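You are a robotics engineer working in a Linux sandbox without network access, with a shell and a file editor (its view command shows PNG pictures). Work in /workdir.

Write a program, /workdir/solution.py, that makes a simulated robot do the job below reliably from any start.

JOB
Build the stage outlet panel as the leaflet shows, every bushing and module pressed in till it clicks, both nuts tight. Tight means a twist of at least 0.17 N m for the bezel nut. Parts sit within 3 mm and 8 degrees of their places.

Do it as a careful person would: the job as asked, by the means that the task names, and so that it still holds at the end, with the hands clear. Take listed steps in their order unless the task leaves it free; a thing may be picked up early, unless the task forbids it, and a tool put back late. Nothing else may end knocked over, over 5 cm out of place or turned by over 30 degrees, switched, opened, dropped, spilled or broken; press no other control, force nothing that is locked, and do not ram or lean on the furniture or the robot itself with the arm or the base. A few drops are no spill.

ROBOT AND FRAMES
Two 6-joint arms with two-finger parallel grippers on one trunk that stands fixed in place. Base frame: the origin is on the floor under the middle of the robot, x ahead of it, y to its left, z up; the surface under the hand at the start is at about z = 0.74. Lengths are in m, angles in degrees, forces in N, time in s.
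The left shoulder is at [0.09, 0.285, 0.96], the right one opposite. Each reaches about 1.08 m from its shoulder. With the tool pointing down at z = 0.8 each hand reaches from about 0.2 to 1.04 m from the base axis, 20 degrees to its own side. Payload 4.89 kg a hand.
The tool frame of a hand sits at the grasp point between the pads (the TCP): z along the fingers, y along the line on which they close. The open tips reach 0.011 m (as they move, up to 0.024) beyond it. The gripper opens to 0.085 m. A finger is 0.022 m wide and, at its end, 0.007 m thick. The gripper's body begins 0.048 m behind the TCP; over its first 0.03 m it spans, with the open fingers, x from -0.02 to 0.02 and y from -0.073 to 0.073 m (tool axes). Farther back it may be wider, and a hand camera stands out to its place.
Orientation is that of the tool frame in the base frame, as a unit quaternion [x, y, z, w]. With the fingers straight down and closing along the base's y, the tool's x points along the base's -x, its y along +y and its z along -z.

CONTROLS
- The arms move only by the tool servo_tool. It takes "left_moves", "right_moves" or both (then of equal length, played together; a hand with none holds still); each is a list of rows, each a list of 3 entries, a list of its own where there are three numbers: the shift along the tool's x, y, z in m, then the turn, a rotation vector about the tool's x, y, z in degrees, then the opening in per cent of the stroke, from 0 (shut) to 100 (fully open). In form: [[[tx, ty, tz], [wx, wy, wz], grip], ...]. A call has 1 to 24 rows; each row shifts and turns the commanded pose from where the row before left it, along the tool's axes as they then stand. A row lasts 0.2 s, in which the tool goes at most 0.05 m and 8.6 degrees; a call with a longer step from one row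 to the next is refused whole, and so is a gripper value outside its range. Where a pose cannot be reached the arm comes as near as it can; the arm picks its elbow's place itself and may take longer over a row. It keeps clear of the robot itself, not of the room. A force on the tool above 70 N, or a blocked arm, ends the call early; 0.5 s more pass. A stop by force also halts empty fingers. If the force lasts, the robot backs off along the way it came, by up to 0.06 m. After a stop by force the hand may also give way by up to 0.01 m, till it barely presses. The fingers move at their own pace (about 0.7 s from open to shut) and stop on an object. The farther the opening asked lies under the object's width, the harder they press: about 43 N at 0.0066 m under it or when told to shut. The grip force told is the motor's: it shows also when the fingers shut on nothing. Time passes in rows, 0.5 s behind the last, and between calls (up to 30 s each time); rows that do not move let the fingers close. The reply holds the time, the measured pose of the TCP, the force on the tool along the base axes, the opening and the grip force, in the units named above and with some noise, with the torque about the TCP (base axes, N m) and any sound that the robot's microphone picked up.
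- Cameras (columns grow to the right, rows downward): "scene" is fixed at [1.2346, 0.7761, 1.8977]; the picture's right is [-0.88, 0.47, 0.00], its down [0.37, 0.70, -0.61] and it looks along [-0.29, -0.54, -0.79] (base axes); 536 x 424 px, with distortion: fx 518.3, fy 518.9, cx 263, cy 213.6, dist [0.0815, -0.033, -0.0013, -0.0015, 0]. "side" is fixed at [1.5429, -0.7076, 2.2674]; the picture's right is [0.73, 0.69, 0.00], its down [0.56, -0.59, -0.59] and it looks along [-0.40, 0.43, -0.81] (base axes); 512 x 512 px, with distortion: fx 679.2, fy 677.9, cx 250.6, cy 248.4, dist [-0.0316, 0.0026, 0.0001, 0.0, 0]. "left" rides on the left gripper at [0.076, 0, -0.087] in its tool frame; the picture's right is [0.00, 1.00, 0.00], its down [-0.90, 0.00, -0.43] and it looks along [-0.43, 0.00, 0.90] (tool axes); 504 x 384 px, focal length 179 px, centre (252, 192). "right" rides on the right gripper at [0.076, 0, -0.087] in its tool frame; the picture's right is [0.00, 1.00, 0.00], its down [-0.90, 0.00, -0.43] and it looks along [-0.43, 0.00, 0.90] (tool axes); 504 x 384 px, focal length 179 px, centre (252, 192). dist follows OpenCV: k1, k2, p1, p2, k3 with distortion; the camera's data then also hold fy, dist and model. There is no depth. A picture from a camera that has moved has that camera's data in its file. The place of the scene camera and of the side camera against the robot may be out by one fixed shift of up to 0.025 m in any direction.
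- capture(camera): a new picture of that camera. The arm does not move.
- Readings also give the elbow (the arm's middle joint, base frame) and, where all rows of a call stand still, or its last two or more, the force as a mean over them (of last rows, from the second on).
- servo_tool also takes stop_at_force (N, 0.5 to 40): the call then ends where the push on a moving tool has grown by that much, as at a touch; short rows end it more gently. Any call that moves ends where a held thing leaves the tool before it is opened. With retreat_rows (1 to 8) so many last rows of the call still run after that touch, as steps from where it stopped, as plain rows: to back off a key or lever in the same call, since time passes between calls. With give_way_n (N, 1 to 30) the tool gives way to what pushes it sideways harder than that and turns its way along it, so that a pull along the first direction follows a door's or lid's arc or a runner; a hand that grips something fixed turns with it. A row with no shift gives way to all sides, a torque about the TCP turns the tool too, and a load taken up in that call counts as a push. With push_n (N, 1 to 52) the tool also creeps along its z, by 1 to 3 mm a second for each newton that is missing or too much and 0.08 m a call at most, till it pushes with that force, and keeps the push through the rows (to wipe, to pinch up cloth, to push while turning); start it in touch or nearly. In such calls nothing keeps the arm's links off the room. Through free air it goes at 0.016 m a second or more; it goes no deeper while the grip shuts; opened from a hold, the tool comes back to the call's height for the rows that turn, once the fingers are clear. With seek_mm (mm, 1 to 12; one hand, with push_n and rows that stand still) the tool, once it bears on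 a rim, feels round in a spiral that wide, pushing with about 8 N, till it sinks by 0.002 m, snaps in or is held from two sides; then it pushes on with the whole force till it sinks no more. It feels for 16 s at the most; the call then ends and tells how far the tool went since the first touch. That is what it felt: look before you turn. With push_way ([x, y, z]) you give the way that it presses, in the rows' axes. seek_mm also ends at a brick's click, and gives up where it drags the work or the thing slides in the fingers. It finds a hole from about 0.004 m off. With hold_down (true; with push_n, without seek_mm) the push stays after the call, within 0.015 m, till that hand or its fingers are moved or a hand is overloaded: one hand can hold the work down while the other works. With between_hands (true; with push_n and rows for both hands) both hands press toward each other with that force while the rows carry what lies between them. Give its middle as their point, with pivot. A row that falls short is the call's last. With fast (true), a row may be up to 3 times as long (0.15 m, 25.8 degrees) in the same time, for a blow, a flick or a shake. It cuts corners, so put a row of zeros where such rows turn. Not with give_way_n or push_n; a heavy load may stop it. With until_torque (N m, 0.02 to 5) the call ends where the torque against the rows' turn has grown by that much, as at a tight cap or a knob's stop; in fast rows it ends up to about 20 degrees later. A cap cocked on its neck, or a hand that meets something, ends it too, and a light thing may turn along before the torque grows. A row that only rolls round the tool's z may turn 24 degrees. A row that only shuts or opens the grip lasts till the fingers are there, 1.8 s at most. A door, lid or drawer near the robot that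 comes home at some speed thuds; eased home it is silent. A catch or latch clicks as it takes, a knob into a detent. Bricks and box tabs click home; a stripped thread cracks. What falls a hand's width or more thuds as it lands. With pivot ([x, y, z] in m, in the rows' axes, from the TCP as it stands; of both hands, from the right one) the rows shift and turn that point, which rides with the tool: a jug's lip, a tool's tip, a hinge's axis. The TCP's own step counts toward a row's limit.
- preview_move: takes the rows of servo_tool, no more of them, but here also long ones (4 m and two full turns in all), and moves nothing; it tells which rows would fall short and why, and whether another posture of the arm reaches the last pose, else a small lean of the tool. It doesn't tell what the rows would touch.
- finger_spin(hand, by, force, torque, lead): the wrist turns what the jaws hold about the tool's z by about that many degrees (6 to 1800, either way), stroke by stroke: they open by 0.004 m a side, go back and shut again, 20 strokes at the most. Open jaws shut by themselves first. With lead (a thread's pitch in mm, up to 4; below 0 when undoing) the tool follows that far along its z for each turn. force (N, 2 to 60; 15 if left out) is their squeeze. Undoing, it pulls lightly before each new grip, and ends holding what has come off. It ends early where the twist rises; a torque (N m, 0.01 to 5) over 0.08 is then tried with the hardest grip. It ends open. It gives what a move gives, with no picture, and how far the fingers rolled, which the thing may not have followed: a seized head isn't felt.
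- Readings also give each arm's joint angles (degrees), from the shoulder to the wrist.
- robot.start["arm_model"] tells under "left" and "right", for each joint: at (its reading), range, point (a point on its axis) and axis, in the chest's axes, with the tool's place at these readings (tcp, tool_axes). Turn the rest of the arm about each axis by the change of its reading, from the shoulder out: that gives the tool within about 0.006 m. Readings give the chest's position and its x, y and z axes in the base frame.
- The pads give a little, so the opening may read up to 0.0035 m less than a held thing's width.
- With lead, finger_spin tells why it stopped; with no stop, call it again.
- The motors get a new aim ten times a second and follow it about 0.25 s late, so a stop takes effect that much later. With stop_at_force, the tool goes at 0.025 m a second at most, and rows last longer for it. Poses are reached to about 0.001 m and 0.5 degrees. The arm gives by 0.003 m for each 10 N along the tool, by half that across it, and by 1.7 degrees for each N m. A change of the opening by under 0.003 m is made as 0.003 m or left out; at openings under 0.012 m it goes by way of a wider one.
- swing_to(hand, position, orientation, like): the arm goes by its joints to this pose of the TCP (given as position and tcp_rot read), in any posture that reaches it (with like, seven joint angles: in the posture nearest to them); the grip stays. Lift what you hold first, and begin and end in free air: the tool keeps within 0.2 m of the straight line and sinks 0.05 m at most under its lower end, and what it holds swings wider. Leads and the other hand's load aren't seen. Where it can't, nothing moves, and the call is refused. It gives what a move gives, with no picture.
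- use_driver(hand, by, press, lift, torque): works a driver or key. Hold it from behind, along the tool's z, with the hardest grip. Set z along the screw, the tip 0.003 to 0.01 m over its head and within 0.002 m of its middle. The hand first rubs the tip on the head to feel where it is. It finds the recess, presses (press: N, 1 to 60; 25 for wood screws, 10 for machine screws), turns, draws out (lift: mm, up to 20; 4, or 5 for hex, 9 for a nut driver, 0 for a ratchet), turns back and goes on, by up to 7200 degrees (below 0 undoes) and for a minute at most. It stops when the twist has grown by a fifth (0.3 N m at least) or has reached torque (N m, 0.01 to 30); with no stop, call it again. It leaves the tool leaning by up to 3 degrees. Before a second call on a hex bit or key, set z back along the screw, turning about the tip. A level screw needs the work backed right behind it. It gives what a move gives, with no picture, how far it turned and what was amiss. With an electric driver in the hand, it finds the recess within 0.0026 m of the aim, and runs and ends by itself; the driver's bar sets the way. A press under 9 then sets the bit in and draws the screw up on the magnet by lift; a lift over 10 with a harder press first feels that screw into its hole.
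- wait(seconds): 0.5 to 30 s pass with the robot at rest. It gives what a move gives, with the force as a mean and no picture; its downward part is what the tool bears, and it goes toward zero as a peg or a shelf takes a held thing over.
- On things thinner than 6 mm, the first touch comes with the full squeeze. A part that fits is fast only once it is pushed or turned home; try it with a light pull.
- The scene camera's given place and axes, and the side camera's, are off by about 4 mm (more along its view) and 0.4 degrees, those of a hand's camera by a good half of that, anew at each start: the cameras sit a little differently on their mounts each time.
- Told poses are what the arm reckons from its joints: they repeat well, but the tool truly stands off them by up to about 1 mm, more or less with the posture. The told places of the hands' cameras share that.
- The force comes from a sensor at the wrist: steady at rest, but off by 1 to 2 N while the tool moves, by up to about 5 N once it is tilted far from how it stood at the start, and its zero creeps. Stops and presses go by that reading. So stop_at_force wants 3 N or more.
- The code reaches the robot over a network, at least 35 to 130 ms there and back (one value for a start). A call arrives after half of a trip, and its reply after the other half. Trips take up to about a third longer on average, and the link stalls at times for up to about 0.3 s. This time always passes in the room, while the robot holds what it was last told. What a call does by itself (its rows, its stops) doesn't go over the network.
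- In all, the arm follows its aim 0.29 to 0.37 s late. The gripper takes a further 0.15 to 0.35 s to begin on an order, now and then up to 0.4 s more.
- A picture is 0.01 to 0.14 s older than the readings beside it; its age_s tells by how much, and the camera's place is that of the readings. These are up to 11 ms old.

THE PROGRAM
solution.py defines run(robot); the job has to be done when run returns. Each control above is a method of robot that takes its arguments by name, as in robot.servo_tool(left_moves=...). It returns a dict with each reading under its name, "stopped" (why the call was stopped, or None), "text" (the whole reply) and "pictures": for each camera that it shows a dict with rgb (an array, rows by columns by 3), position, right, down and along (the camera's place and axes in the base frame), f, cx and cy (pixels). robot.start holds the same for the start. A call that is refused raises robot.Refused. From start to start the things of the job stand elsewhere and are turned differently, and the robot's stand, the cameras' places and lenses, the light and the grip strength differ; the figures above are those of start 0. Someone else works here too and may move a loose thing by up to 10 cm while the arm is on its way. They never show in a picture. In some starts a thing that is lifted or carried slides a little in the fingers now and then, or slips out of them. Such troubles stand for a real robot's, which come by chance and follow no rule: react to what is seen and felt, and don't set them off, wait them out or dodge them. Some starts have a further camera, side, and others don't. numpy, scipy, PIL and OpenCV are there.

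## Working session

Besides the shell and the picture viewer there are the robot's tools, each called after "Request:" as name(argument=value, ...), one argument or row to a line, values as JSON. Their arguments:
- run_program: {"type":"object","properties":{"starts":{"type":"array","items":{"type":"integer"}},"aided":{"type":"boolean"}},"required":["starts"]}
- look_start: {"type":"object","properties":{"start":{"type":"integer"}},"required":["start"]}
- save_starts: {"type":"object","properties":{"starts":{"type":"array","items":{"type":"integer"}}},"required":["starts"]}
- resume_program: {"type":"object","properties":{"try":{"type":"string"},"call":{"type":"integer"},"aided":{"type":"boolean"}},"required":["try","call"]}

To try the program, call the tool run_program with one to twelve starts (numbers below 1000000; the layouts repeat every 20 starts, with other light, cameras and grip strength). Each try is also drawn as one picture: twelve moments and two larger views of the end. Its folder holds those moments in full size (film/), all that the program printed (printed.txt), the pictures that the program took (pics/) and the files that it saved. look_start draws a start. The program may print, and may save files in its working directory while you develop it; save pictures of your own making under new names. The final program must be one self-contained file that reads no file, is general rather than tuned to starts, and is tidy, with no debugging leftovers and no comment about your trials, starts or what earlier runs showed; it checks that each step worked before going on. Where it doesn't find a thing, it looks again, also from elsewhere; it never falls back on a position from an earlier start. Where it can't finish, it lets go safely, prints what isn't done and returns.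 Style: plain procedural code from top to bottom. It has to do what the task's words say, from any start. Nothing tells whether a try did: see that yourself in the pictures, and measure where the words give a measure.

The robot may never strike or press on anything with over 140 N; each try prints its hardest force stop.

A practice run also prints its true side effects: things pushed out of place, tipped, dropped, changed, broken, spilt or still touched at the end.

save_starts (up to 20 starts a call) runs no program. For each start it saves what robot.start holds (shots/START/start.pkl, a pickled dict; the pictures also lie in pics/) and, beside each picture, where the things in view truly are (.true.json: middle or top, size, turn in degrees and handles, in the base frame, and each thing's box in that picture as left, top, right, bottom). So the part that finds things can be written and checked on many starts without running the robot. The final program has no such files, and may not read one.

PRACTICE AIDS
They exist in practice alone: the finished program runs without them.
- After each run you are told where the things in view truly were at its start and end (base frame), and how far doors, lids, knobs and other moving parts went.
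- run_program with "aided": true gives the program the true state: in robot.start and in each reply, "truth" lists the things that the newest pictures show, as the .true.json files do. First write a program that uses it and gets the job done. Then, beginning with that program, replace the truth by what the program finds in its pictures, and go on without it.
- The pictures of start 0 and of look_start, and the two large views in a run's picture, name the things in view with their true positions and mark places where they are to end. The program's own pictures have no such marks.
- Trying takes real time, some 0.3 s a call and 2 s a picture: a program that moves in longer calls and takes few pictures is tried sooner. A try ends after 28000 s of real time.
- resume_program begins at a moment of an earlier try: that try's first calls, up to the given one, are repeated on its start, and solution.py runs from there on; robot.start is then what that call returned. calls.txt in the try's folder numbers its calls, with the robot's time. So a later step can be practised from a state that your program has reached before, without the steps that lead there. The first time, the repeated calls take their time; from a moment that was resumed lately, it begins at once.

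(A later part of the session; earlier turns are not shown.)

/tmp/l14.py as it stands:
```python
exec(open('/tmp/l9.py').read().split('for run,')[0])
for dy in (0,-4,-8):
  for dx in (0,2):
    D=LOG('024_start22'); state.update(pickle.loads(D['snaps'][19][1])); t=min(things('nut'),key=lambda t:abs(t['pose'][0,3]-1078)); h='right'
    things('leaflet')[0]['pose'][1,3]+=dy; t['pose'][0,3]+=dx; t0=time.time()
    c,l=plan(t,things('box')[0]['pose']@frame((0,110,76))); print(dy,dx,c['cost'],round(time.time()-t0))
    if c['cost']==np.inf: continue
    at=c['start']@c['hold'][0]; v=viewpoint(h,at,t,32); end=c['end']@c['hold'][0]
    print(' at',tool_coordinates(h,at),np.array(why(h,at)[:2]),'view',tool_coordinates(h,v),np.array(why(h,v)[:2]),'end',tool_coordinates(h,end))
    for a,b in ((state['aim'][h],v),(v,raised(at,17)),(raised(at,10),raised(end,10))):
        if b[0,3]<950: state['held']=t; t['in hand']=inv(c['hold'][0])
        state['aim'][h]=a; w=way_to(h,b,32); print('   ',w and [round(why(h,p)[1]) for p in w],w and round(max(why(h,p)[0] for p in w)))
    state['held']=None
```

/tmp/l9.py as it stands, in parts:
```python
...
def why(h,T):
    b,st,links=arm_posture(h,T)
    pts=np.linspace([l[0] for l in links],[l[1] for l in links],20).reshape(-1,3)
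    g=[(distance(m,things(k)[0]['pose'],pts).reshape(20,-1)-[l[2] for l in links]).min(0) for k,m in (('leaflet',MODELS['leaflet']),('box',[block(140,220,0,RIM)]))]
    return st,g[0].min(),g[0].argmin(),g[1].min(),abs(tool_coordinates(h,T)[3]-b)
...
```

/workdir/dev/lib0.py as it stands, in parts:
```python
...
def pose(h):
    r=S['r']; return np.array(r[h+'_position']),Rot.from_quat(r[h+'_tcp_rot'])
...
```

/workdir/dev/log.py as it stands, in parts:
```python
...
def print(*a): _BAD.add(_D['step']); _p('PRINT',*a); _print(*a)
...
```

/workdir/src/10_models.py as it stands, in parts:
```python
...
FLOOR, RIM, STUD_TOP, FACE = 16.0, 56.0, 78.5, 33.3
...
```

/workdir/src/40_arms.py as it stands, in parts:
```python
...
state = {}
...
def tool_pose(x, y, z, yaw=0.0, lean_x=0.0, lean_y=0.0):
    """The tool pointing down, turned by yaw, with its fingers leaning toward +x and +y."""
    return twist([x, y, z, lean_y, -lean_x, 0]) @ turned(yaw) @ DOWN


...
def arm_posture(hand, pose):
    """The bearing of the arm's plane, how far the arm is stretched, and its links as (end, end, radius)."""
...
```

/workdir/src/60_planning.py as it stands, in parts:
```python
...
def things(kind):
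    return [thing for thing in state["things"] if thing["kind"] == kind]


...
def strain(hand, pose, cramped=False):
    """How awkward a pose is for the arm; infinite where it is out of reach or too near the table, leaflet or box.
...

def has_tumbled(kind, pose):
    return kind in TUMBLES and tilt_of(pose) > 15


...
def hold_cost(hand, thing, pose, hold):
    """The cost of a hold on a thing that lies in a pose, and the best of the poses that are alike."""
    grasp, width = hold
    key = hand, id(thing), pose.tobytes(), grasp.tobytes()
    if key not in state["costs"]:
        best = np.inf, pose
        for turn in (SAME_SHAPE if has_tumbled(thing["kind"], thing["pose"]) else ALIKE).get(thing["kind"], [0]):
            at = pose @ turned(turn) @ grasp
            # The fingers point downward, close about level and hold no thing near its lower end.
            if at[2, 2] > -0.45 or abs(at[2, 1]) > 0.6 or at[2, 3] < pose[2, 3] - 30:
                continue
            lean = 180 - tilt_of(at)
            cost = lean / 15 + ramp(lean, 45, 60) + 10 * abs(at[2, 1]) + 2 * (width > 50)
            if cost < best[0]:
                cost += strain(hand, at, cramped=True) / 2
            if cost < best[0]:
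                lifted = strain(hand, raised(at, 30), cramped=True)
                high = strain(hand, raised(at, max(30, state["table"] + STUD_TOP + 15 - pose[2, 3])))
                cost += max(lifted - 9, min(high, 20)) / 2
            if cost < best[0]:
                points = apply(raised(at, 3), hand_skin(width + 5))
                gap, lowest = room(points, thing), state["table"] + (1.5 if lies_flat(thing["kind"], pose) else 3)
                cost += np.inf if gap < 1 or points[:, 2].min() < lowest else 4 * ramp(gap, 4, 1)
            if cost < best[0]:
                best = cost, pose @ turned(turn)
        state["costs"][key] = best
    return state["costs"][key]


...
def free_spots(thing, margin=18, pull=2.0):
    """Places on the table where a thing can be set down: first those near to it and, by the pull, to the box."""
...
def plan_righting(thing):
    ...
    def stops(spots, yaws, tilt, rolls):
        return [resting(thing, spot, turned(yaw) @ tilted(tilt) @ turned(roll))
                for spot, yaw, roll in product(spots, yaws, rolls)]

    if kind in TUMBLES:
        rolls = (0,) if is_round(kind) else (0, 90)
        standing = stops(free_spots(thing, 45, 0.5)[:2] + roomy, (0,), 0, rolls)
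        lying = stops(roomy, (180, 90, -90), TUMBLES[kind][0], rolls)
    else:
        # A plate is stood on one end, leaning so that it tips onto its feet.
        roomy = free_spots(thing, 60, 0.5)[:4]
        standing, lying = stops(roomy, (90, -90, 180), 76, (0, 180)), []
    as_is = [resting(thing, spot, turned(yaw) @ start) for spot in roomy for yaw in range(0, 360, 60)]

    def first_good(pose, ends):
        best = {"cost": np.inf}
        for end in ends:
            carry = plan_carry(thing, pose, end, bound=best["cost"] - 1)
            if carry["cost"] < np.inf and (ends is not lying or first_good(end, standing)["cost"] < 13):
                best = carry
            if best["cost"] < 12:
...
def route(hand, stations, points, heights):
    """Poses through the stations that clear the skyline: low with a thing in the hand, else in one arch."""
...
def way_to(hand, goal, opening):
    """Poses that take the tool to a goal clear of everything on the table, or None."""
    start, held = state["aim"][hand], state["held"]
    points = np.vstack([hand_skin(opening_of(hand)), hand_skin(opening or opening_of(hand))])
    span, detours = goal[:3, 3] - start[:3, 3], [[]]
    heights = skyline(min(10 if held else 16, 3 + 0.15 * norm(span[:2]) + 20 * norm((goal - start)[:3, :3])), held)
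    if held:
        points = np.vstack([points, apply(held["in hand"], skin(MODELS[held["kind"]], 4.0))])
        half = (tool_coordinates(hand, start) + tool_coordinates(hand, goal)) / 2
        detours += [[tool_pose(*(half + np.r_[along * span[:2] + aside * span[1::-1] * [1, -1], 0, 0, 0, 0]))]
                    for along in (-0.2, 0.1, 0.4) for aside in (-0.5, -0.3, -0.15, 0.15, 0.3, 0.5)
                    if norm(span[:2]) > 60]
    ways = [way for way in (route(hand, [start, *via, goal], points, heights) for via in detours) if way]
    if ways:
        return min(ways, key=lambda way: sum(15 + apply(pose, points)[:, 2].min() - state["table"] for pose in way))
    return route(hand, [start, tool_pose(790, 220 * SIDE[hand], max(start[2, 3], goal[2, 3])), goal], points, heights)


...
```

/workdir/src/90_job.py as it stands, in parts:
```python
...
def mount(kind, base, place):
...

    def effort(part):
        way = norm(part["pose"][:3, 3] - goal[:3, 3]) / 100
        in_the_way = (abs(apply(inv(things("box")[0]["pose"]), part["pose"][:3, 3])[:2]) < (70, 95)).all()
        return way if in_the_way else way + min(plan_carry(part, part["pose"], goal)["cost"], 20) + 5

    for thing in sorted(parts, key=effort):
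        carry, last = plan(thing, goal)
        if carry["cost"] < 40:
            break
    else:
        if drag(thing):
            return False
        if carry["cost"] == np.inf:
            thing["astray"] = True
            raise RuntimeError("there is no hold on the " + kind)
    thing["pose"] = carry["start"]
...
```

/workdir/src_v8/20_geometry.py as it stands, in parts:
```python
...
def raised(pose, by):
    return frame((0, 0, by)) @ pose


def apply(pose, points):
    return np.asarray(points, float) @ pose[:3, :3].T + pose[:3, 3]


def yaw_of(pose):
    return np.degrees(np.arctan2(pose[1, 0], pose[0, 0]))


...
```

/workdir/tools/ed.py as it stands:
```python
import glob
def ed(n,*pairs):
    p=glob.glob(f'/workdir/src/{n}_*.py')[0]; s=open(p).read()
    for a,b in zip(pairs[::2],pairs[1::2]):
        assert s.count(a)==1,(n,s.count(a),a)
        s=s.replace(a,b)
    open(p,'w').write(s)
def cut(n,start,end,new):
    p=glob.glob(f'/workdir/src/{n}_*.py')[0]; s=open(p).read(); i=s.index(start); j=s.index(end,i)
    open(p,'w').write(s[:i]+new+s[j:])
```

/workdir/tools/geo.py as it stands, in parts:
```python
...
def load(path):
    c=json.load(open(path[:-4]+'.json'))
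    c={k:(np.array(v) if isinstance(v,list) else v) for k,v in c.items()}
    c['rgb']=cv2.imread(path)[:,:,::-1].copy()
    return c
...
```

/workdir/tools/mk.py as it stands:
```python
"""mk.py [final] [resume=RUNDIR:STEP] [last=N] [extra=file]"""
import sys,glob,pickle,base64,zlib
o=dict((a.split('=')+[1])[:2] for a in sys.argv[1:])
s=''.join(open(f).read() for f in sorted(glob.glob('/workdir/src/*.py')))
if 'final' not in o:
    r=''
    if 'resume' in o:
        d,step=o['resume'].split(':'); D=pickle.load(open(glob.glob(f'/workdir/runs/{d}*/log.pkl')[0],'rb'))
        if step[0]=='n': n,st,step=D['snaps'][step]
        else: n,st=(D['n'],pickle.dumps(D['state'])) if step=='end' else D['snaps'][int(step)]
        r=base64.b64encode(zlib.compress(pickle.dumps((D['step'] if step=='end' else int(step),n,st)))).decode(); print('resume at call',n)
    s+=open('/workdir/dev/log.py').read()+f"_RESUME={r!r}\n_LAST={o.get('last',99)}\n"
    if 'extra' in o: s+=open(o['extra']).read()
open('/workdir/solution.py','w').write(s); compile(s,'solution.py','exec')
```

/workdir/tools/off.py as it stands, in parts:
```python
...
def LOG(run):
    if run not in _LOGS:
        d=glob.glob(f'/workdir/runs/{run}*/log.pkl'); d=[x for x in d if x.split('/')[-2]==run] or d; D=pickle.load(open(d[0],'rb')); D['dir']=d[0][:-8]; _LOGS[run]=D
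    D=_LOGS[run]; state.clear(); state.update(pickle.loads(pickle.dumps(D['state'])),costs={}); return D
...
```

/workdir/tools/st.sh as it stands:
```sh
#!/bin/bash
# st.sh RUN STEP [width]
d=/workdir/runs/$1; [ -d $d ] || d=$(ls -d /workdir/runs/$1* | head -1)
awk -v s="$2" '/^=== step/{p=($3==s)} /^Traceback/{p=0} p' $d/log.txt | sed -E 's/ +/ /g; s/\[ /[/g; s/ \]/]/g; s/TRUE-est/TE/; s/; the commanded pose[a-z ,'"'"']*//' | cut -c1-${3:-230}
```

```bash
cd /workdir && python3 - <<'E'
exec(open('/workdir/tools/ed.py').read())
cut(60,'''            if cost < best[0]:
                cost += strain(hand, at, cramped=True) / 2''','''            if cost < best[0]:
                points =''','''            if cost < best[0]:
                cost += lifting_strain(hand, at, state["table"] + STUD_TOP + 15 - pose[2, 3])
''')
ed(60,'''def has_tumbled''','''def lifting_strain(hand, pose, lift):
    """The strain of taking a thing in a pose. It has to be lifted by 30, and it is better if it can be by more."""
    low = strain(hand, pose, cramped=True)
    worst = max(low, strain(hand, raised(pose, 30), cramped=True)) if low < np.inf else low
    return worst if worst > 100 else (low + min(20, strain(hand, raised(pose, max(30, lift))))) / 2


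def has_tumbled''')
ed(90,'carry["cost"] < 40','carry["cost"] < 100')
E
sed -i "s/h='right'$/h='right'; state['readings']={'right_opening':0.03}/" /tmp/l14.py; python3 /tmp/l14.py
```

```text
0 0 160.78221477533936 8
 at [1068.83 -313.66  765.85 -123.     31.59   48.64] [810.05  11.76] view [1002.68 -415.54  776.41 -123.     31.59   48.64] [747.7   64.15] end [ 723.63 -135.5   765.85  -60.11  -28.91   50.28]
    [87, 96, 103, 110, 110, 116, 123, 131, 134, 126, 118, 108, 98, 90, 82, 74, 65, 64, 65] 769
    [64, 49, 35, 22, 13, 10] 807
    [11, 5, 4, 1, 3, 7, 14, 22, 37, 49, 61, 70, 79, 87, 96, 103, 111, 118, 125, 128, 134, 135, 134, 135, 136, 137, 137, 137, 136, 135, 133, 132, 137, 135, 130, 125] 809
0 2 161.8862838074463 8
 at [1070.06 -313.13  765.85 -126.     34.09   46.92] [805.97   8.45] view [ 998.66 -411.41  776.41 -126.     34.09   46.92] [736.77  64.52] end [ 723.63 -135.5   765.85  -60.11  -28.91   50.28]
    [87, 95, 103, 109, 108, 113, 119, 126, 133, 135, 127, 119, 110, 101, 93, 86, 79, 67, 65, 65] 769
    [65, 49, 34, 21, 10, 6] 802
    [8, 2, 1, -1, 2, 7, 15, 24, 38, 52, 64, 74, 82, 91, 99, 107, 115, 122, 128, 132, 137, 139, 137, 138, 139, 138, 137, 135, 134, 133, 132, 131, 136, 135, 130, 125] 804
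-4 0 160.78221477533936 8
 at [1068.83 -313.66  765.85 -123.     31.59   48.64] [810.05   7.86] view [1002.68 -415.54  776.41 -123.     31.59   48.64] [747.7   60.49] end [ 723.63 -135.5   765.85  -60.11  -28.91   50.28]
    [86, 95, 102, 108, 108, 113, 120, 128, 134, 126, 118, 108, 97, 89, 81, 72, 62, 61, 61] 769
    [61, 45, 31, 18, 9, 6] 807
    [7, 5, 7, 9, 13, 19, 27, 36, 44, 51, 59, 66, 73, 80, 86, 92, 97, 103, 107, 112, 112, 111, 111, 111, 111, 111, 112, 112, 113, 114, 115, 115, 116, 117, 119, 120, 120, 121, 122, 123, 124, 125, 126, 126, 127, 124, 126, 120] 809
-4 2 176.724138859537 8
 at [1069.38 -314.06  764.76 -126.     36.44   50.16] [807.88  10.75] view [1019.04 -383.36  770.21 -126.     36.44   50.16] [757.35  39.35] end [ 723.32 -136.97  764.76  -63.11  -28.05   55.29]
    [86, 94, 100, 105, 103, 108, 112, 118, 124, 123, 115, 104, 94, 84, 73, 58, 46, 41, 37, 40] 769
    [40, 27, 17, 9, 9] 804
    [9, 6, 2, 1, 0, 4, 11, 19, 32, 46, 58, 68, 77, 86, 94, 102, 110, 117, 124, 128, 133, 134, 133, 134, 135, 133, 131, 130, 128, 127, 125, 124, 123, 122, 122, 116] 806
-8 0 176.46406303451232 8
 at [1067.38 -314.06  764.76 -126.     36.44   50.16] [805.86   6.28] view [1017.04 -383.36  770.21 -126.     36.44   50.16] [755.31  36.  ] end [ 723.32 -136.97  764.76  -63.11  -28.05   55.29]
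    [86, 93, 99, 104, 101, 106, 109, 115, 121, 124, 116, 106, 96, 86, 74, 59, 46, 39, 35, 37] 769
    [36, 24, 14, 5, 4] 802
    [5, 4, 5, 8, 12, 19, 27, 36, 45, 53, 61, 69, 76, 83, 89, 95, 101, 106, 111, 115, 114, 114, 114, 113, 113, 113, 113, 114, 114, 114, 115, 115, 116, 117, 118, 118, 119, 120, 120, 121, 121, 122, 122, 122, 122, 122, 119, 113] 804
-8 2 176.724138859537 8
 at [1069.38 -314.06  764.76 -126.     36.44   50.16] [807.88   6.94] view [1019.04 -383.36  770.21 -126.     36.44   50.16] [757.35  35.59] end [ 723.32 -136.97  764.76  -63.11  -28.05   55.29]
    [86, 93, 99, 104, 101, 106, 109, 115, 121, 123, 115, 104, 94, 84, 73, 57, 44, 38, 34, 36] 769
    [36, 23, 13, 5, 5] 804
    [5, 6, 4, 7, 12, 18, 26, 35, 44, 52, 60, 68, 75, 82, 88, 94, 100, 105, 110, 114, 114, 113, 113, 113, 112, 112, 113, 113, 113, 114, 114, 115, 115, 116, 117, 118, 119, 119, 120, 121, 121, 122, 122, 122, 122, 122, 119, 113] 806
```

```bash
cd /workdir && python3 - <<'E'
exec(open('/workdir/tools/ed.py').read())
ed(60,'''    ways = [way for way in (route(hand, [start, *via, goal], points, heights) for via in detours) if way]
    if ways:
        return min(ways, key=lambda way: sum(15 + apply(pose, points)[:, 2].min() - state["table"] for pose in way))
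''','''
    def risk(way):
        cramp = max([100] + [strain(hand, pose, cramped=True) for pose in way[1:-1]])
        return cramp, sum(15 + apply(pose, points)[:, 2].min() - state["table"] for pose in way)

    ways = [way for way in (route(hand, [start, *via, goal], points, heights) for via in detours) if way]
    if ways:
        return min(ways, key=risk)
''',
'''        roomy = free_spots(thing, 60, 0.5)[:4]
''','''        roomy = [spot for spot in free_spots(thing, 60, 0.5) if abs(spot[1]) < 490][:4]
''')
E
python3 /tmp/l14.py | cut -c1-90 | grep -v '^ at' | awk 'NR%4==0'; grep -n "PLAN.*plate.* t1[678]" runs/033*/log.txt | cut -c1-230; grep -h -A12 "set_down" runs/033_start4[46]/log.txt | grep RECOG | cut -c1-150
```

```text
    [11, 9, 10, 13, 17, 23, 31, 39, 47, 55, 62, 69, 76, 83, 89, 95, 100, 105, 110, 115, 11
    [8, 5, 8, 11, 16, 23, 32, 40, 48, 57, 64, 72, 79, 86, 92, 98, 103, 108, 113, 118, 117,
    [7, 5, 7, 9, 13, 19, 27, 36, 44, 51, 59, 66, 73, 80, 86, 92, 97, 103, 107, 112, 112, 1
    [9, 9, 8, 11, 16, 22, 30, 38, 47, 55, 63, 71, 78, 85, 91, 97, 103, 108, 113, 117, 116,
    [5, 4, 5, 8, 12, 19, 27, 36, 45, 53, 61, 69, 76, 83, 89, 95, 101, 106, 111, 115, 114, 
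    [5, 6, 4, 7, 12, 18, 26, 35, 44, 52, 60, 68, 75, 82, 88, 94, 100, 105, 110, 114, 114, 
runs/033_start44/log.txt:153:PLAN data plate at [713.8 538.8 762.5] y-90.0 t179.6 cost 12.2 left last False (0.4s) w60 [713.8 606.4 767.6  90.2  -0.2 -54.3] [714.6 487.9 870.4  90.    0.   49.7]
runs/033_start44/log.txt:373:PLAN audio plate at [863.2 543.6 762.5] y-89.6 t179.2 cost 12.5 left last False (0.4s) w60 [863.7 478.2 769.3 -89.9  -0.7  45.9] [864.5 487.3 868.1  90.    0.   57.5]
runs/033_start44/log.txt:593:PLAN power plate at [834.5 545.  762.6] y-90.0 t179.0 cost 12.2 left last False (0.5s) w60 [834.5 610.3 769.9  90.2  -0.3 -45.5] [834.5 487.5 868.1  90.    0.   57.5]
runs/033_start44/log.txt:684:PLAN power plate at [774.3 503.6 762.6] y-80.8 t179.4 cost 12.3 left last False (1.0s) w60 [763.9 568.3 768.2  99.3   7.2 -46.4] [774.5 447.5 868.1  90.    0.   57.5]
runs/033_start46/log.txt:153:PLAN data plate at [743.  496.1 763.1] y-88.8 t178.8 cost 12.3 left last False (0.4s) w60 [741.7 563.7 768.6  91.8   0.4 -53.9] [714.8 447.5 870.5  90.    0.   49.7]
runs/033_start46/log.txt:374:PLAN audio plate at [868.5 540.  762.5] y-91.3 t179.5 cost 12.5 left last False (0.7s) w60 [867.2 474.6 768.8 -91.5   0.7  46.4] [864.9 487.3 868.1  90.    0.   57.5]
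runs/033_start46/log.txt:594:PLAN power plate at [775.7 504.  762.7] y-90.2 t179.5 cost 12.2 left last False (0.8s) w60 [775.9 569.4 769.1  90.   -0.5 -46.3] [774.7 446.9 868.1  90.    0.   57.5]
```

```bash
cd /workdir && python3 - <<'E'
exec(open('/workdir/tools/ed.py').read())
ed(60,'''        # A plate is stood on one end, leaning so that it tips onto its feet.
        roomy = [spot for spot in free_spots(thing, 60, 0.5) if abs(spot[1]) < 490][:4]
        standing, lying = stops(roomy, (90, -90, 180), 76, (0, 180)), []
''','''        # A plate is stood on one end, leaning so that it tips onto its feet, away from the table's nearer end.
        roomy, lying = free_spots(thing, 60, 0.5)[:4], []
        standing = [stop for spot in roomy for side in [np.copysign(1, spot[1])]
                    for stop in stops([spot + (0, 30 * side)], (90 * side,), 76, (0, 180))]
        standing += stops(roomy, (180,), 76, (0, 180))
''')
E
python3 tools/mk.py; grep '=== step \(6\|18\) ' runs/024_start{22,28,30}/log.txt
```

```text
runs/024_start22/log.txt:=== step 6 data plate at call 186 real 439s
runs/024_start22/log.txt:=== step 18 nut at call 541 real 1322s
runs/024_start28/log.txt:=== step 6 data plate at call 183 real 446s
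runs/024_start28/log.txt:=== step 18 nut at call 455 real 1108s
runs/024_start30/log.txt:=== step 6 data plate at call 200 real 474s
runs/024_start30/log.txt:=== step 18 nut at call 498 real 1174s
```

Request:
run_program(
  starts=[2,8,10,7,15,11],
  aided=true,
)

```text
start 2: the program ran to its end; ended at 1328 s after 543 calls; force stops 0; side effects: none; picture: runs/034_start2/film.png
truly, at the start (base frame, m): barrier strip middle [0.935, -0.275, 0.765], turned 90.0 degrees; barrier strip middle [0.895, -0.275, 0.765], turned 90.0 degrees; power faceplate middle [0.872, 0.295, 0.751], turned 92.0 degrees; audio faceplate middle [0.989, 0.391, 0.751], turned 97.0 degrees; data faceplate middle [0.925, 0.191, 0.751], turned 71.0 degrees; panel bezel middle [0.768, -0.338, 0.745], turned 91.0 degrees; cable bushing middle [0.857, -0.14, 0.749], turned 118.0 degrees; cable bushing middle [0.712, -0.089, 0.749], turned 76.0 degrees; cable bushing middle [0.753, 0.035, 0.749], turned 65.0 degrees; power module middle [0.736, 0.19, 0.756], turned 85.0 degrees; power module middle [0.652, 0.201, 0.756], turned 115.0 degrees; audio module middle [0.799, 0.17, 0.756], turned 117.0 degrees; audio module middle [0.827, 0.373, 0.756], turned 65.0 degrees; audio module middle [0.76, 0.251, 0.756], turned 76.0 degrees; audio module middle [0.663, 0.315, 0.756], turned 105.0 degrees; data module middle [0.816, 0.421, 0.756], turned 85.0 degrees
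truly, at the end (base frame, m): barrier strip middle [0.865, -0.031, 0.776], turned 0.0 degrees; barrier strip middle [0.866, 0.031, 0.776], turned 0.0 degrees; power faceplate middle [0.865, -0.062, 0.801], turned 90.0 degrees; audio faceplate middle [0.866, 0.0, 0.801], turned 90.0 degrees; data faceplate middle [0.865, 0.062, 0.801], turned 90.0 degrees; panel bezel middle [0.865, 0.0, 0.805], turned 90.0 degrees; cable bushing middle [0.865, 0.0, 0.757], turned 103.0 degrees; cable bushing middle [0.865, -0.062, 0.757], turned -28.0 degrees; cable bushing middle [0.865, 0.062, 0.757], turned -25.0 degrees; power module middle [0.901, -0.062, 0.795], turned 90.0 degrees; power module middle [0.829, -0.062, 0.795], turned 90.0 degrees; audio module middle [0.902, -0.014, 0.795], turned 90.0 degrees; audio module middle [0.83, 0.014, 0.795], turned 90.0 degrees; audio module middle [0.902, 0.015, 0.795], turned 91.0 degrees; audio module middle [0.83, -0.015, 0.795], turned 89.0 degrees; data module middle [0.829, 0.062, 0.795], turned 90.0 degrees
The panel is built and both nuts are tight.

start 8: the program ran to its end; ended at 1414 s after 556 calls; force stops 0; side effects: none; picture: runs/034_start8/film.png
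truly, at the start (base frame, m): barrier strip middle [0.935, -0.275, 0.765], turned 90.0 degrees; barrier strip middle [0.895, -0.275, 0.765], turned 90.0 degrees; power faceplate middle [0.882, 0.286, 0.751], turned 112.0 degrees; audio faceplate middle [0.937, 0.419, 0.751], turned 81.0 degrees; data faceplate middle [1.005, 0.109, 0.751], turned 125.0 degrees; panel bezel middle [0.762, -0.329, 0.745], turned 87.0 degrees; cable bushing middle [0.738, -0.139, 0.749], turned 92.0 degrees; cable bushing middle [0.747, -0.051, 0.749], turned 82.0 degrees; cable bushing middle [0.707, 0.043, 0.749], turned 91.0 degrees; power module middle [0.768, 0.139, 0.756], turned 74.0 degrees; power module middle [0.671, 0.131, 0.756], turned 91.0 degrees; audio module middle [0.873, 0.196, 0.756], turned 56.0 degrees; audio module middle [0.676, 0.19, 0.756], turned 78.0 degrees; audio module middle [0.762, 0.254, 0.756], turned 74.0 degrees; audio module middle [0.609, 0.26, 0.756], turned 108.0 degrees; data module middle [0.671, 0.273, 0.756], turned 99.0 degrees
truly, at the end (base frame, m): barrier strip middle [0.865, -0.031, 0.775], turned 0.0 degrees; barrier strip middle [0.864, 0.031, 0.775], turned 0.0 degrees; power faceplate middle [0.864, -0.062, 0.801], turned 90.0 degrees; audio faceplate middle [0.866, 0.0, 0.802], turned 90.0 degrees; data faceplate middle [0.866, 0.062, 0.801], turned 90.0 degrees; panel bezel middle [0.864, 0.0, 0.805], turned 90.0 degrees; cable bushing middle [0.865, 0.0, 0.757], turned 61.0 degrees; cable bushing middle [0.865, -0.062, 0.757], turned 172.0 degrees; cable bushing middle [0.865, 0.062, 0.757], turned 1.0 degrees; power module middle [0.9, -0.062, 0.795], turned 90.0 degrees; power module middle [0.828, -0.062, 0.795],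 turned 90.0 degrees; audio module middle [0.902, -0.014, 0.795], turned 90.0 degrees; audio module middle [0.83, -0.014, 0.795], turned 90.0 degrees; audio module middle [0.902, 0.015, 0.795], turned 89.0 degrees; audio module middle [0.83, 0.015, 0.795], turned 91.0 degrees; data module middle [0.83, 0.062, 0.795], turned 90.0 degrees
The panel is built and both nuts are tight.

start 10: the program ran to its end; ended at 1515 s after 604 calls; force stops 0; side effects: none; picture: runs/034_start10/film.png
truly, at the start (base frame, m): barrier strip middle [0.935, -0.275, 0.765], turned 90.0 degrees; barrier strip middle [0.895, -0.275, 0.765], turned 90.0 degrees; power faceplate middle [0.991, 0.271, 0.751], turned 65.0 degrees; audio faceplate middle [0.886, 0.417, 0.751], turned 105.0 degrees; data faceplate middle [1.01, 0.117, 0.751], turned 126.0 degrees; panel bezel middle [0.744, -0.309, 0.745], turned 82.0 degrees; cable bushing middle [0.729, -0.066, 0.749], turned 95.0 degrees; cable bushing middle [0.744, -0.014, 0.749], turned 80.0 degrees; cable bushing middle [0.764, 0.123, 0.749], turned 76.0 degrees; power module middle [0.84, 0.202, 0.756], turned 101.0 degrees; power module middle [0.691, 0.157, 0.756], turned 51.0 degrees; audio module middle [0.753, 0.234, 0.756], turned 109.0 degrees; audio module middle [0.75, 0.287, 0.756], turned 76.0 degrees; audio module middle [0.771, 0.176, 0.756], turned 97.0 degrees; audio module middle [0.68, 0.242, 0.756], turned 80.0 degrees; data module middle [0.772, 0.375, 0.756], turned 74.0 degrees
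truly, at the end (base frame, m): barrier strip middle [0.864, -0.031, 0.776], turned 0.0 degrees; barrier strip middle [0.864, 0.031, 0.776], turned 0.0 degrees; power faceplate middle [0.865, -0.062, 0.801], turned 90.0 degrees; audio faceplate middle [0.866, 0.001, 0.802], turned 90.0 degrees; data faceplate middle [0.865, 0.061, 0.801], turned 90.0 degrees; panel bezel middle [0.864, 0.0, 0.805], turned 90.0 degrees; cable bushing middle [0.865, 0.0, 0.757], turned -160.0 degrees; cable bushing middle [0.865, -0.062, 0.757], turned 169.0 degrees; cable bushing middle [0.865, 0.062, 0.757], turned -14.0 degrees; power module middle [0.829, -0.062, 0.795], turned 90.0 degrees; power module middle [0.901, -0.062, 0.795], turned 90.0 degrees; audio module middle [0.902, 0.015, 0.795], turned 90.0 degrees; audio module middle [0.83, -0.014, 0.795], turned 90.0 degrees; audio module middle [0.902, -0.014, 0.795], turned 90.0 degrees; audio module middle [0.83, 0.015, 0.795], turned 90.0 degrees; data module middle [0.829, 0.061, 0.795], turned 90.0 degrees
Trying again: the bushing is not where it was.
The panel is built and both nuts are tight.

start 7: the program ran to its end; ended at 1427 s after 578 calls; force stops 0; side effects: none; picture: runs/034_start7/film.png
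truly, at the start (base frame, m): barrier strip middle [0.935, -0.275, 0.765], turned 90.0 degrees; barrier strip middle [0.895, -0.275, 0.765], turned 90.0 degrees; power faceplate middle [0.956, 0.297, 0.751], turned 92.0 degrees; audio faceplate middle [0.923, 0.426, 0.751], turned 95.0 degrees; data faceplate middle [1.013, 0.134, 0.751], turned 76.0 degrees; panel bezel middle [0.752, -0.301, 0.745], turned 86.0 degrees; cable bushing middle [0.681, -0.071, 0.749], turned 109.0 degrees; cable bushing middle [0.779, -0.044, 0.749], turned 88.0 degrees; cable bushing middle [0.71, 0.007, 0.749], turned 108.0 degrees; power module middle [0.828, 0.209, 0.756], turned 73.0 degrees; power module middle [0.685, 0.193, 0.756], turned 122.0 degrees; audio module middle [0.853, 0.146, 0.756], turned 92.0 degrees; audio module middle [0.842, 0.336, 0.756], turned 88.0 degrees; audio module middle [0.834, 0.286, 0.756], turned 112.0 degrees; audio module middle [0.721, 0.326, 0.756], turned 60.0 degrees; data module middle [0.784, 0.298, 0.756], turned 108.0 degrees
truly, at the end (base frame, m): barrier strip middle [0.865, -0.031, 0.776], turned 0.0 degrees; barrier strip middle [0.864, 0.032, 0.776], turned 0.0 degrees; power faceplate middle [0.865, -0.062, 0.802], turned 90.0 degrees; audio faceplate middle [0.865, 0.0, 0.801], turned 91.0 degrees; data faceplate middle [0.866, 0.062, 0.801], turned 90.0 degrees; panel bezel middle [0.864, 0.0, 0.805], turned 90.0 degrees; cable bushing middle [0.865, 0.0, 0.757], turned 2.0 degrees; cable bushing middle [0.865, -0.062, 0.757], turned 12.0 degrees; cable bushing middle [0.865, 0.062, 0.757], turned 16.0 degrees; power module middle [0.829, -0.062, 0.795], turned 90.0 degrees; power module middle [0.901, -0.062, 0.795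], turned 90.0 degrees; audio module middle [0.902, -0.014, 0.795], turned 91.0 degrees; audio module middle [0.83, -0.015, 0.795], turned 91.0 degrees; audio module middle [0.901, 0.015, 0.795], turned 90.0 degrees; audio module middle [0.829, 0.014, 0.795], turned 90.0 degrees; data module middle [0.902, 0.062, 0.794], turned 90.0 degrees
Trying again: the power module is not where it was.
The panel is built and both nuts are tight.

start 15: the program ran to its end; ended at 1319 s after 534 calls; force stops 0; side effects: none; picture: runs/034_start15/film.png
truly, at the start (base frame, m): barrier strip middle [0.935, -0.275, 0.765], turned 90.0 degrees; barrier strip middle [0.895, -0.275, 0.765], turned 90.0 degrees; power faceplate middle [0.947, 0.282, 0.751], turned 94.0 degrees; audio faceplate middle [0.882, 0.423, 0.751], turned 96.0 degrees; data faceplate middle [0.976, 0.182, 0.751], turned 86.0 degrees; panel bezel middle [0.75, -0.285, 0.745], turned 94.0 degrees; cable bushing middle [0.722, -0.102, 0.749], turned 91.0 degrees; cable bushing middle [0.753, 0.016, 0.749], turned 66.0 degrees; cable bushing middle [0.695, -0.048, 0.749], turned 69.0 degrees; power module middle [0.772, 0.193, 0.756], turned 97.0 degrees; power module middle [0.705, 0.129, 0.756], turned 99.0 degrees; audio module middle [0.847, 0.181, 0.756], turned 81.0 degrees; audio module middle [0.768, 0.283, 0.756], turned 85.0 degrees; audio module middle [0.835, 0.234, 0.756], turned 71.0 degrees; audio module middle [0.658, 0.331, 0.756], turned 67.0 degrees; data module middle [0.832, 0.318, 0.756], turned 114.0 degrees
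truly, at the end (base frame, m): barrier strip middle [0.865, -0.031, 0.775], turned 0.0 degrees; barrier strip middle [0.865, 0.031, 0.776], turned 0.0 degrees; power faceplate middle [0.865, -0.062, 0.802], turned 90.0 degrees; audio faceplate middle [0.866, 0.0, 0.801], turned 90.0 degrees; data faceplate middle [0.865, 0.061, 0.801], turned 90.0 degrees; panel bezel middle [0.865, 0.0, 0.805], turned 90.0 degrees; cable bushing middle [0.865, -0.062, 0.757], turned -179.0 degrees; cable bushing middle [0.865, 0.062, 0.757], turned -23.0 degrees; cable bushing middle [0.865, 0.0, 0.757], turned -170.0 degrees; power module middle [0.829, -0.062, 0.795], turned 90.0 degrees; power module middle [0.901, -0.062, 0.795], turned 90.0 degrees; audio module middle [0.902, -0.015, 0.795], turned 90.0 degrees; audio module middle [0.83, -0.015, 0.795], turned 90.0 degrees; audio module middle [0.902, 0.014, 0.795], turned 90.0 degrees; audio module middle [0.83, 0.014, 0.795], turned 89.0 degrees; data module middle [0.901, 0.061, 0.795], turned 90.0 degrees
The panel is built and both nuts are tight.

start 11: the program ran to its end; ended at 1375 s after 536 calls; force stops 0; side effects: none; picture: runs/034_start11/film.png
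truly, at the start (base frame, m): barrier strip middle [0.935, -0.275, 0.765], turned 90.0 degrees; barrier strip middle [0.895, -0.275, 0.765], turned 90.0 degrees; power faceplate middle [0.906, 0.3, 0.751], turned 92.0 degrees; audio faceplate middle [0.976, 0.412, 0.751], turned 126.0 degrees; data faceplate middle [0.987, 0.187, 0.751], turned 73.0 degrees; panel bezel middle [0.747, -0.31, 0.745], turned 81.0 degrees; cable bushing middle [0.738, -0.126, 0.749], turned 65.0 degrees; cable bushing middle [0.702, -0.051, 0.749], turned 103.0 degrees; cable bushing middle [0.855, 0.141, 0.749], turned 117.0 degrees; power module middle [0.733, 0.153, 0.756], turned 75.0 degrees; power module middle [0.672, 0.089, 0.756], turned 96.0 degrees; audio module middle [0.789, 0.194, 0.756], turned 74.0 degrees; audio module middle [0.84, 0.228, 0.756], turned 99.0 degrees; audio module middle [0.625, 0.23, 0.756], turned 67.0 degrees; audio module middle [0.657, 0.311, 0.756], turned 120.0 degrees; data module middle [0.84, 0.407, 0.756], turned 55.0 degrees
truly, at the end (base frame, m): barrier strip middle [0.864, -0.031, 0.776], turned 0.0 degrees; barrier strip middle [0.864, 0.031, 0.776], turned 0.0 degrees; power faceplate middle [0.865, -0.062, 0.801], turned 90.0 degrees; audio faceplate middle [0.866, 0.0, 0.801], turned 90.0 degrees; data faceplate middle [0.865, 0.062, 0.801], turned 90.0 degrees; panel bezel middle [0.864, 0.0, 0.805], turned 90.0 degrees; cable bushing middle [0.865, -0.062, 0.757], turned 156.0 degrees; cable bushing middle [0.865, 0.062, 0.757], turned 14.0 degrees; cable bushing middle [0.865, 0.0, 0.757], turned 132.0 degrees; power module middle [0.901, -0.062, 0.795], turned 90.0 degrees; power module middle [0.829, -0.062, 0.795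], turned 90.0 degrees; audio module middle [0.902, -0.014, 0.795], turned 90.0 degrees; audio module middle [0.902, 0.015, 0.795], turned 91.0 degrees; audio module middle [0.83, 0.015, 0.795], turned 90.0 degrees; audio module middle [0.83, -0.014, 0.795], turned 90.0 degrees; data module middle [0.901, 0.062, 0.795], turned 90.0 degrees
The panel is built and both nuts are tight.
```

```bash
cd /workdir && python3 tools/sum.py 034; grep -c -i "leant" runs/034*/log.txt; grep -h -A14 DRAG runs/034_start8/log.txt | cut -c1-200; grep -h "RECOG data" runs/034*/log.txt | cut -c1-200; python3 - <<'E'
import pickle,glob,re,collections
c=collections.Counter()
for d in sorted(glob.glob('/workdir/runs/03*/log.pkl')):
    for r in pickle.load(open(d,'rb'))['log']:
        for l in r['text'].split('\n'):
            if not l.startswith(('t:','left_','right_','chest','left joints','right joints','truth')): c[re.sub(r'-?[\d.]+|left|right','#',l)[:170]]+=1
for k,v in c.most_common(): print(v,k)
E
ls runs/034_start8; head -c 600 runs/034_start8/calls.txt
```

```text
## 034_start10
2 bushing : notthere (687,6,740 t0 1.17)
6 data : DRAG (1004,132,740 t0 1.07)
22 screw : The panel is built and
## 034_start11
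5 strip : SLID
22 screw : The panel is built and
## 034_start15
5 strip : SLID
22 screw : The panel is built and
## 034_start2
19 nut : DRAG LEANT
22 screw : The panel is built and
## 034_start7
15 power : notthere (692,140,740 t1 1.24)
22 screw : The panel is built and
## 034_start8
6 data : DRAG (1005,177,740 t0 1.08)
7 audio : SLID
15 power : SLID
22 screw : The panel is built and
runs/034_start10/log.txt:0
runs/034_start11/log.txt:0
runs/034_start15/log.txt:0
runs/034_start2/log.txt:2
runs/034_start7/log.txt:0
runs/034_start8/log.txt:0
DRAG data plate
  #169 t323.9 travel r [ 699.3 -449.3 1060.7    0.     0.1   -0.1] e[-0.7  0.7  0.7] F[ 0.5  0.7 -0.5] T[-0.09, 0.1, -0.01] op 12.7/0.1 
  #171 t330.8 travel l [1000.1  109.6  817.5  -15.2   38.7  -10.6] e[-0.2 -1.2  0.1] F[-0.7  0.2  0.7] T[-0.05, -0.05, -0.06] op 49.6/0.1 
  #172 t334.6 pull l [1000.1  109.3  778.3  -15.2   38.7  -10.6] e[-0.2 -1.5  0.9] F[-0.9  0.4  0.8] T[-0.1, -0.07, -0.06] op 49.6/0.0 
  #173 t336.9 pull l [1000.5  109.2  783.4  -15.3   39.1  -10.7] e[ 0.2 -1.6  6. ] F[-0.3  0.4  7.1] T[-0.1, -0.04, -0.19] op 8.4/40.9 
  #174 t340.9 pull l [1000.2  177.7  785.9  -15.3   39.1  -10.7] e[-0.3 -1.5  0.5] F[-0.5  0.2  0. ] T[-0.07, -0.04, -0.05] op 8.0/40.3 
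  #175 t342.7 pull l [1000.3  177.7  785.8  -15.3   39.1  -10.7] e[-0.2 -1.5  0.4] F[-0.4  0.   0.7] T[-0.05, -0.03, -0.04] op 50.0/0.1 
  #176 t344.6 pull l [999.8 176.6 821.8 -15.3  39.1 -10.7] e[-0.5 -1.1  1. ] F[-0.5  0.6  0.7] T[-0.09, -0.03, -0.1] op 50.0/0.1 
SEARCH data plate from [1005.3  109.4  740.1] y35.0 t0.0 at n176
  #177 t348.1 travel l [993.1 186.3 902.6   0.   20.2 -27.7] e[-0.8 -1.8  1.3] F[-0.3  0.2  0.1] T[-0.08, -0.06, -0.04] op 84.8/0.2 
  #179 t353.3 travel l [909.1  73.4 887.4  69.7  40.2  27.4] e[-0.8 -0.5  0.4] F[0.5 1.1 1. ] T[-0.17, 0.13, -0.08] op 84.8/0.0 
  #181 t357.6 travel l [934.4 108.6 906.2  -0.1  39.9  -0. ] e[-0.4 -0.8  0.4] F[-0.6  0.   0.4] T[-0.08, -0.05, -0.06] op 84.8/0.0 
  #183 t362.9 travel l [986.2 227.2 851.5  69.9  20.1   0.2] e[-0.6  0.1  1.1] F[-0.1 -0.1  1. ] T[-0.02, 0.01, -0.04] op 84.8/0.1 
  #185 t367.5 travel l [983.8 228.1 850.1  -0.   40.  -27.6] e[ 0.2 -0.1  0.8] F[-0.8  0.5  0.4] T[-0.1, -0.07, -0.06] op 84.8/0.0 
  #187 t370.0 travel l [980.8 177.8 860.8  -0.1  40.2  -0. ] e[-0.   0.4 -0.4] F[-0.6  0.2  0.1] T[-0.08, -0.06, -0.07] op 84.8/0.0 
RECOG data plate [222, 224, 226] seed [1004.2  133.3  739.4] y74.0 t0.0 -> [1003.6  132.3  739.6] y74.8 t0.5 score 1.07 (27.1s) TRUE-est [-0.7 -0.3 -0.1] yaw 75.0 tilt 0
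RECOG data plate [184, 186, 188] seed [1003.3  177.4  740.1] y74.0 t0.0 -> [1004.8  176.9  739.7] y73.5 t0.3 score 1.08 (16.3s) TRUE-est [-0.9 -0.9 -0.2] yaw 73.0 tilt 0
3798 taken
137 heard: snap
61 fingers rolled: #
61 strokes: #
54 stopped in row # (# hand): the force on the tool changed by as much as was asked; the commanded pose now lies on the row's line, as far along as the tool got
27 hardest press of base, trunk or arm so far: # N
24 stopped: the twist at the wrist rose to the torque asked for
7 stopped in row # (# hand): the held thing # the tool; the commanded pose is now the measured one
2 the # upper arm leant on something, up to # N
1 stopped in row # (# hand): the force on the tool changed by as much as was asked (hand on the other arm); the commanded pose now lies on the row's line, as far along as t
1 heard: thud, thud
calls.txt
film
film.png
img.pkl
log.pkl
log.txt
pics
printed.txt
solution.py
1 2.7 s servo_tool
2 2.8 s capture
3 5.1 s servo_tool
4 5.3 s capture
5 9.6 s servo_tool
6 9.7 s capture
7 13.9 s servo_tool
8 14.0 s capture
9 18.2 s servo_tool
10 18.3 s capture
11 23.0 s servo_tool
12 23.1 s capture
13 26.9 s servo_tool
14 27.0 s capture
15 29.4 s servo_tool
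16 29.5 s capture
17 38.0 s servo_tool
18 39.0 s servo_tool
19 39.1 s capture
20 41.8 s servo_tool
21 41.9 s capture
22 44.7 s servo_tool
23 44.9 s capture
24 48.2 s servo_tool
25 48.3 s capture
26 53.0 s servo_tool
27 56.9 s servo_tool
28 57.0 s capture
29 61.2 s servo_tool
30 61.3 s capture
31 65.5 s servo_tool
32 65.
```

```bash
cd /workdir && bash tools/st.sh 034_start2 19 190 | head -30
```

```text
=== step 19 nut at call 476 real 818s
PLAN nut at [1079.4 -298.1 740.] y0.0 t0.0 cost 176.9 right last False (8.8s) w22 [1068.2 -313.5 765.6 -126. 36.4 50.2] [724.3 -136.7 765.6 -63.1 -28.1 55.3]
DRAG nut
 #478 t962.7 travel r [1016.9 -382.7 771.2 -125.8 36.3 50.1] e[-0.9 0.1 0.2] F[0.3 -1.1 0.6] T[0.07, -0.1, 0.09] op 32.7/0.0 
 fit/locate nut [479] [1079.6 -299.1 740.] y-126.0 t0.0 d[0.7 0.7 0. 0. 0. 0.] q0.98
LEANT 480 the right upper arm leant on something, up to 15 N
 #480 t965.1 travel r [1068.2 -314.8 781.8 -126. 36.6 50.2] e[-0.2 -0.3 0.] F[0.5 -1.2 0.4] T[0.08, -0.11, 0.14] op 32.7/0.0 the right upper arm leant on something, up to 15 N 
 fit/locate nut [481] [1080.2 -299. 740.] y-126.0 t0.0 d[-0.4 0.4 0. 0. 0. 0.] q0.95
 fit/locate nut [479, 481] [1080. -299. 739.9] y-126.0 t0.0 d[0. -0.1 -0.1 0. 0. 0.] q0.95
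 #482 t966.1 pick r [1069. -314.2 781.9 -126. 36.6 50.2] e[0.2 0.2 0.2] F[0.2 -1.1 -0.3] T[0.14, -0.16, 0.08] op 32.7/0.1 
 #483 t967.9 pick r [1068.7 -314.1 764.9 -126.2 36.7 50.1] e[-0.1 0.3 -0.6] F[1.4 -0.7 0.8] T[0.01, -0.01, 0.17] op 32.7/0.1 
 #484 t969.4 pick r [1068.7 -314.1 765. -126. 36.6 50.2] e[-0.1 0.3 -0.5] F[1.1 -0.3 0.8] T[-0.01, -0.05, 0.11] op 21.9/29.6 
 #485 t970.9 pick r [1068.2 -314.6 775.5 -126. 36.6 50.2] e[-0.6 -0.2 -0.] F[0.5 -1.3 -0.2] T[0.12, -0.12, 0.12] op 21.9/29.2 
 fit/check_hold nut [486] [1079.6 -299.4 750.4] y-126.0 t0.2 d[-0.1 0.2 0. -0. 0.2 0.] q0.98
 #489 t984.0 travel r [724.2 -136.6 775.3 -63.2 -27.7 55.2] e[0.3 0.1 0.2] F[-0.7 -3.3 0.3] T[0.21, -0.23, -0.27] op 21.9/29.3 
 fit/check_hold nut [490] [716.2 -120.1 750.1] y-63.2 t0.1 d[0.4 0. -0. -0. 0. 0.] q0.93
 #491 t986.4 carry_to r [723.6 -136.1 764.9 -63.2 -27.8 55.4] e[-0.1 0.2 1.7] F[-0.8 -3.8 4.6] T[0.24, -0.19, -0.19] op 21.9/29.0 
 #492 t987.3 set_down r [723.6 -136. 764.9 -63.2 -27.7 55.2] e[0. 0.1 0.] F[-0.2 -3.4 1.5] T[0.19, -0.22, -0.23] op 21.9/29.1 
 #493 t988.7 release r [723.6 -136. 764.8 -63.3 -27.9 55.7] e[0. 0.1 -0.1] F[-0.5 -3.9 1.3] T[0.16, -0.24, -0.25] op 31.5/0.0 
 #494 t990.4 release r [723.7 -136. 790. -63.3 -27.9 55.7] e[0.1 0.1 0.1] F[-0.2 -2.7 1.1] T[0.11, -0.21, -0.19] op 31.5/0.0 
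PLAN nut at [715.7 -119.7 740.] y-63.1 t0.0 cost 1.4 left last True (0.0s) w22 [715.3 -112.2 768.7 -87.1 0. 0.] [858.8 113. 845.1 -21.1 0. 0.]
 #495 t997.5 travel r [700.7 -449.6 1060.8 -0. -0.1 -0.2] e[0.7 0.4 0.8] F[-1. -0.1 0.3] T[0.0, -0.14, 0.0] op 31.5/0.0 
 #497 t1005.7 travel l [720.8 -195.1 823.7 -86.8 -0. 0.2] e[1.2 0.5 -1.3] F[0.3 0.3 -0.6] T[-0.03, 0.03, -0.01] op 32.1/0.0 
 fit/locate nut [498] [714.5 -118. 740.] y-87.1 t0.0 d[-1.7 -1.1 -0. 0. 0. 0.] q0.94
 #499 t1008.1 travel l [714.8 -109.6 783.7 -86.8 -0. 0.2] e[0.7 1. -0.8] F[0.5 -0.1 -0.6] T[0.02, 0.05, -0.03] op 32.1/0.0 
 fit/locate nut [500] [714.6 -117.5 740.] y-87.1 t0.0 d[-0.5 0.1 0. 0. 0. 0.] q0.97
 fit/locate nut [498, 500] [714.6 -117.8 739.8] y-87.1 t0.0 d[0.3 -0.1 -0.2 0. 0. -0.] q0.97
 #501 t1009.1 pick l [714.8 -109.7 783.7 -87.2 -0.4 -0.1] e[0.6 0.7 -0.6] F[0.6 0. -0.8] T[0.0, 0.06, -0.02] op 32.1/0.0 
 #502 t1010.8 pick l [715.1 -109.9 767.9 -87.2 -0.4 -0.1] e[0.9 0.5 -0.6] F[0.1 0.2 -0.2] T[-0.02, 0.0, -0.02] op 32.1/0.1 
 #503 t1012.9 pick l [715.1 -109.9 768. -87.2 -0.4 -0.1] e[0.9 0.5 -0.5] F[0.2 0. -0.5] T[0.0, 0.0, -0.03] op 21.6/36.1 
```

```bash
cd /workdir && cat > /tmp/l15.py <<'E'
exec(open('/tmp/l9.py').read().split('for run,')[0])
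D=LOG('034_start2'); state.update(pickle.loads(D['snaps'][19][1])); h='right'; state['readings']={'right_opening':0.0327}
print(things('leaflet')[0]['pose'][:3,3],yaw_of(things('leaflet')[0]['pose']))
state['aim'][h]=tool_pose(1017.8,-382.8,771,-126,36.4,50.2); g=tool_pose(1068.4,-314.5,781.8,-126,36.4,50.2)
for p in way_to(h,g,None)+[g,raised(g,-7),raised(g,-17)]: print(p[:3,3],np.array(why(h,p)[:3]))
for r in D['log'][477:486]: print(r['n'],r['right_joint angles'],r['right_elbow'])
E
python3 /tmp/l15.py
```

```text
[656. -84. 745.] 0.0
[1017.8 -382.8  776.5] [755.13  39.87   8.  ]
[1030.45 -365.73  776.5 ] [767.11  27.57   9.  ]
[1043.1  -348.65  781.78] [778.6   17.55   9.  ]
[1055.75 -331.57  791.5 ] [789.81   9.02  10.  ]
[1068.4 -314.5  791.5] [802.74   8.48   7.  ]
[1068.4 -314.5  781.8] [804.18   9.44   6.  ]
[1068.4 -314.5  774.8] [805.28   9.73   6.  ]
[1068.4 -314.5  764.8] [806.97  10.71   6.  ]
478 [-18.4, 77.9, 0.0, 45.0, 152.3, 32.8, 123.7] [0.4558, -0.545, 1.049]Traceback (most recent call last):
  File "/tmp/l15.py", line 6, in <module>
    for r in D['log'][477:486]: print(r['n'],r['right_joint angles'],r['right_elbow'])
                                             ~^^^^^^^^^^^^^^^^^^^^^^
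KeyError: 'right_joint angles'
```

```bash
cd /workdir && cat > /tmp/l15.py <<'E'
exec(open('/tmp/l9.py').read().split('for run,')[0])
D=LOG('034_start2'); state.update(pickle.loads(D['snaps'][19][1])); h='right'; state['readings']={'right_opening':0.0327}
Lp=things('leaflet')[0]['pose']
state['aim'][h]=tool_pose(1017.8,-382.8,771,-126,36.4,50.2); g=tool_pose(1068.4,-314.5,781.8,-126,36.4,50.2)
def loc(T):
    b,st,links=arm_posture(h,T); b=np.radians(b); ahead=np.array([np.cos(b),np.sin(b),0]); inward=np.array([-ahead[1],ahead[0],0]); el=links[1][0]
    c=apply(Lp,[-305,-210,0])-el; return np.array([np.degrees(b),c@ahead,c@inward,c[2]])
for p in way_to(h,g,None)+[g,raised(g,-7),raised(g,-17)]: print(p[:3,3],np.array(why(h,p)[:3]),loc(p))
for r in D['log'][476:486]: print(r['n'],r['t'],r.get('right_joint angles'),r.get('right_elbow'))
print(D['log'][479]['text'])
E
python3 /tmp/l15.py | cut -c1-200 | grep -v '^left_\|^truth'
```

```text
[1017.8 -382.8  776.5] [755.13  39.87   8.  ] [-18.41 -34.04 259.6  -42.26]
[1030.45 -365.73  776.5 ] [767.11  27.57   9.  ] [-17.03 -31.21 250.38 -25.73]
[1043.1  -348.65  781.78] [778.6   17.55   9.  ] [-15.68 -27.83 241.21 -10.79]
[1055.75 -331.57  791.5 ] [789.81   9.02  10.  ] [-14.37 -24.23 232.09   4.09]
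[1068.4 -314.5  791.5] [802.74   8.48   7.  ] [-13.07 -21.21 223.06  33.35]
[1068.4 -314.5  781.8] [804.18   9.44   6.  ] [-13.07 -21.45 223.06  42.37]
[1068.4 -314.5  774.8] [805.28   9.73   6.  ] [-13.07 -21.5  223.06  49.21]
[1068.4 -314.5  764.8] [806.97  10.71   6.  ] [-13.07 -21.37 223.06  59.58]
477 961.6 [-18.4, 77.9, 0.0, 44.9, 152.2, 32.8, 123.7] [0.4558, -0.545, 1.049]
478 962.7 [-18.4, 77.9, 0.0, 45.0, 152.3, 32.8, 123.7] [0.4558, -0.545, 1.049]Traceback (most recent call last):
  File "/tmp/l15.py", line 9, in <module>
    for r in D['log'][476:486]: print(r['n'],r['t'],r.get('right_joint angles'),r.get('right_elbow'))
                                             ~^^^^^
KeyError: 't'
```

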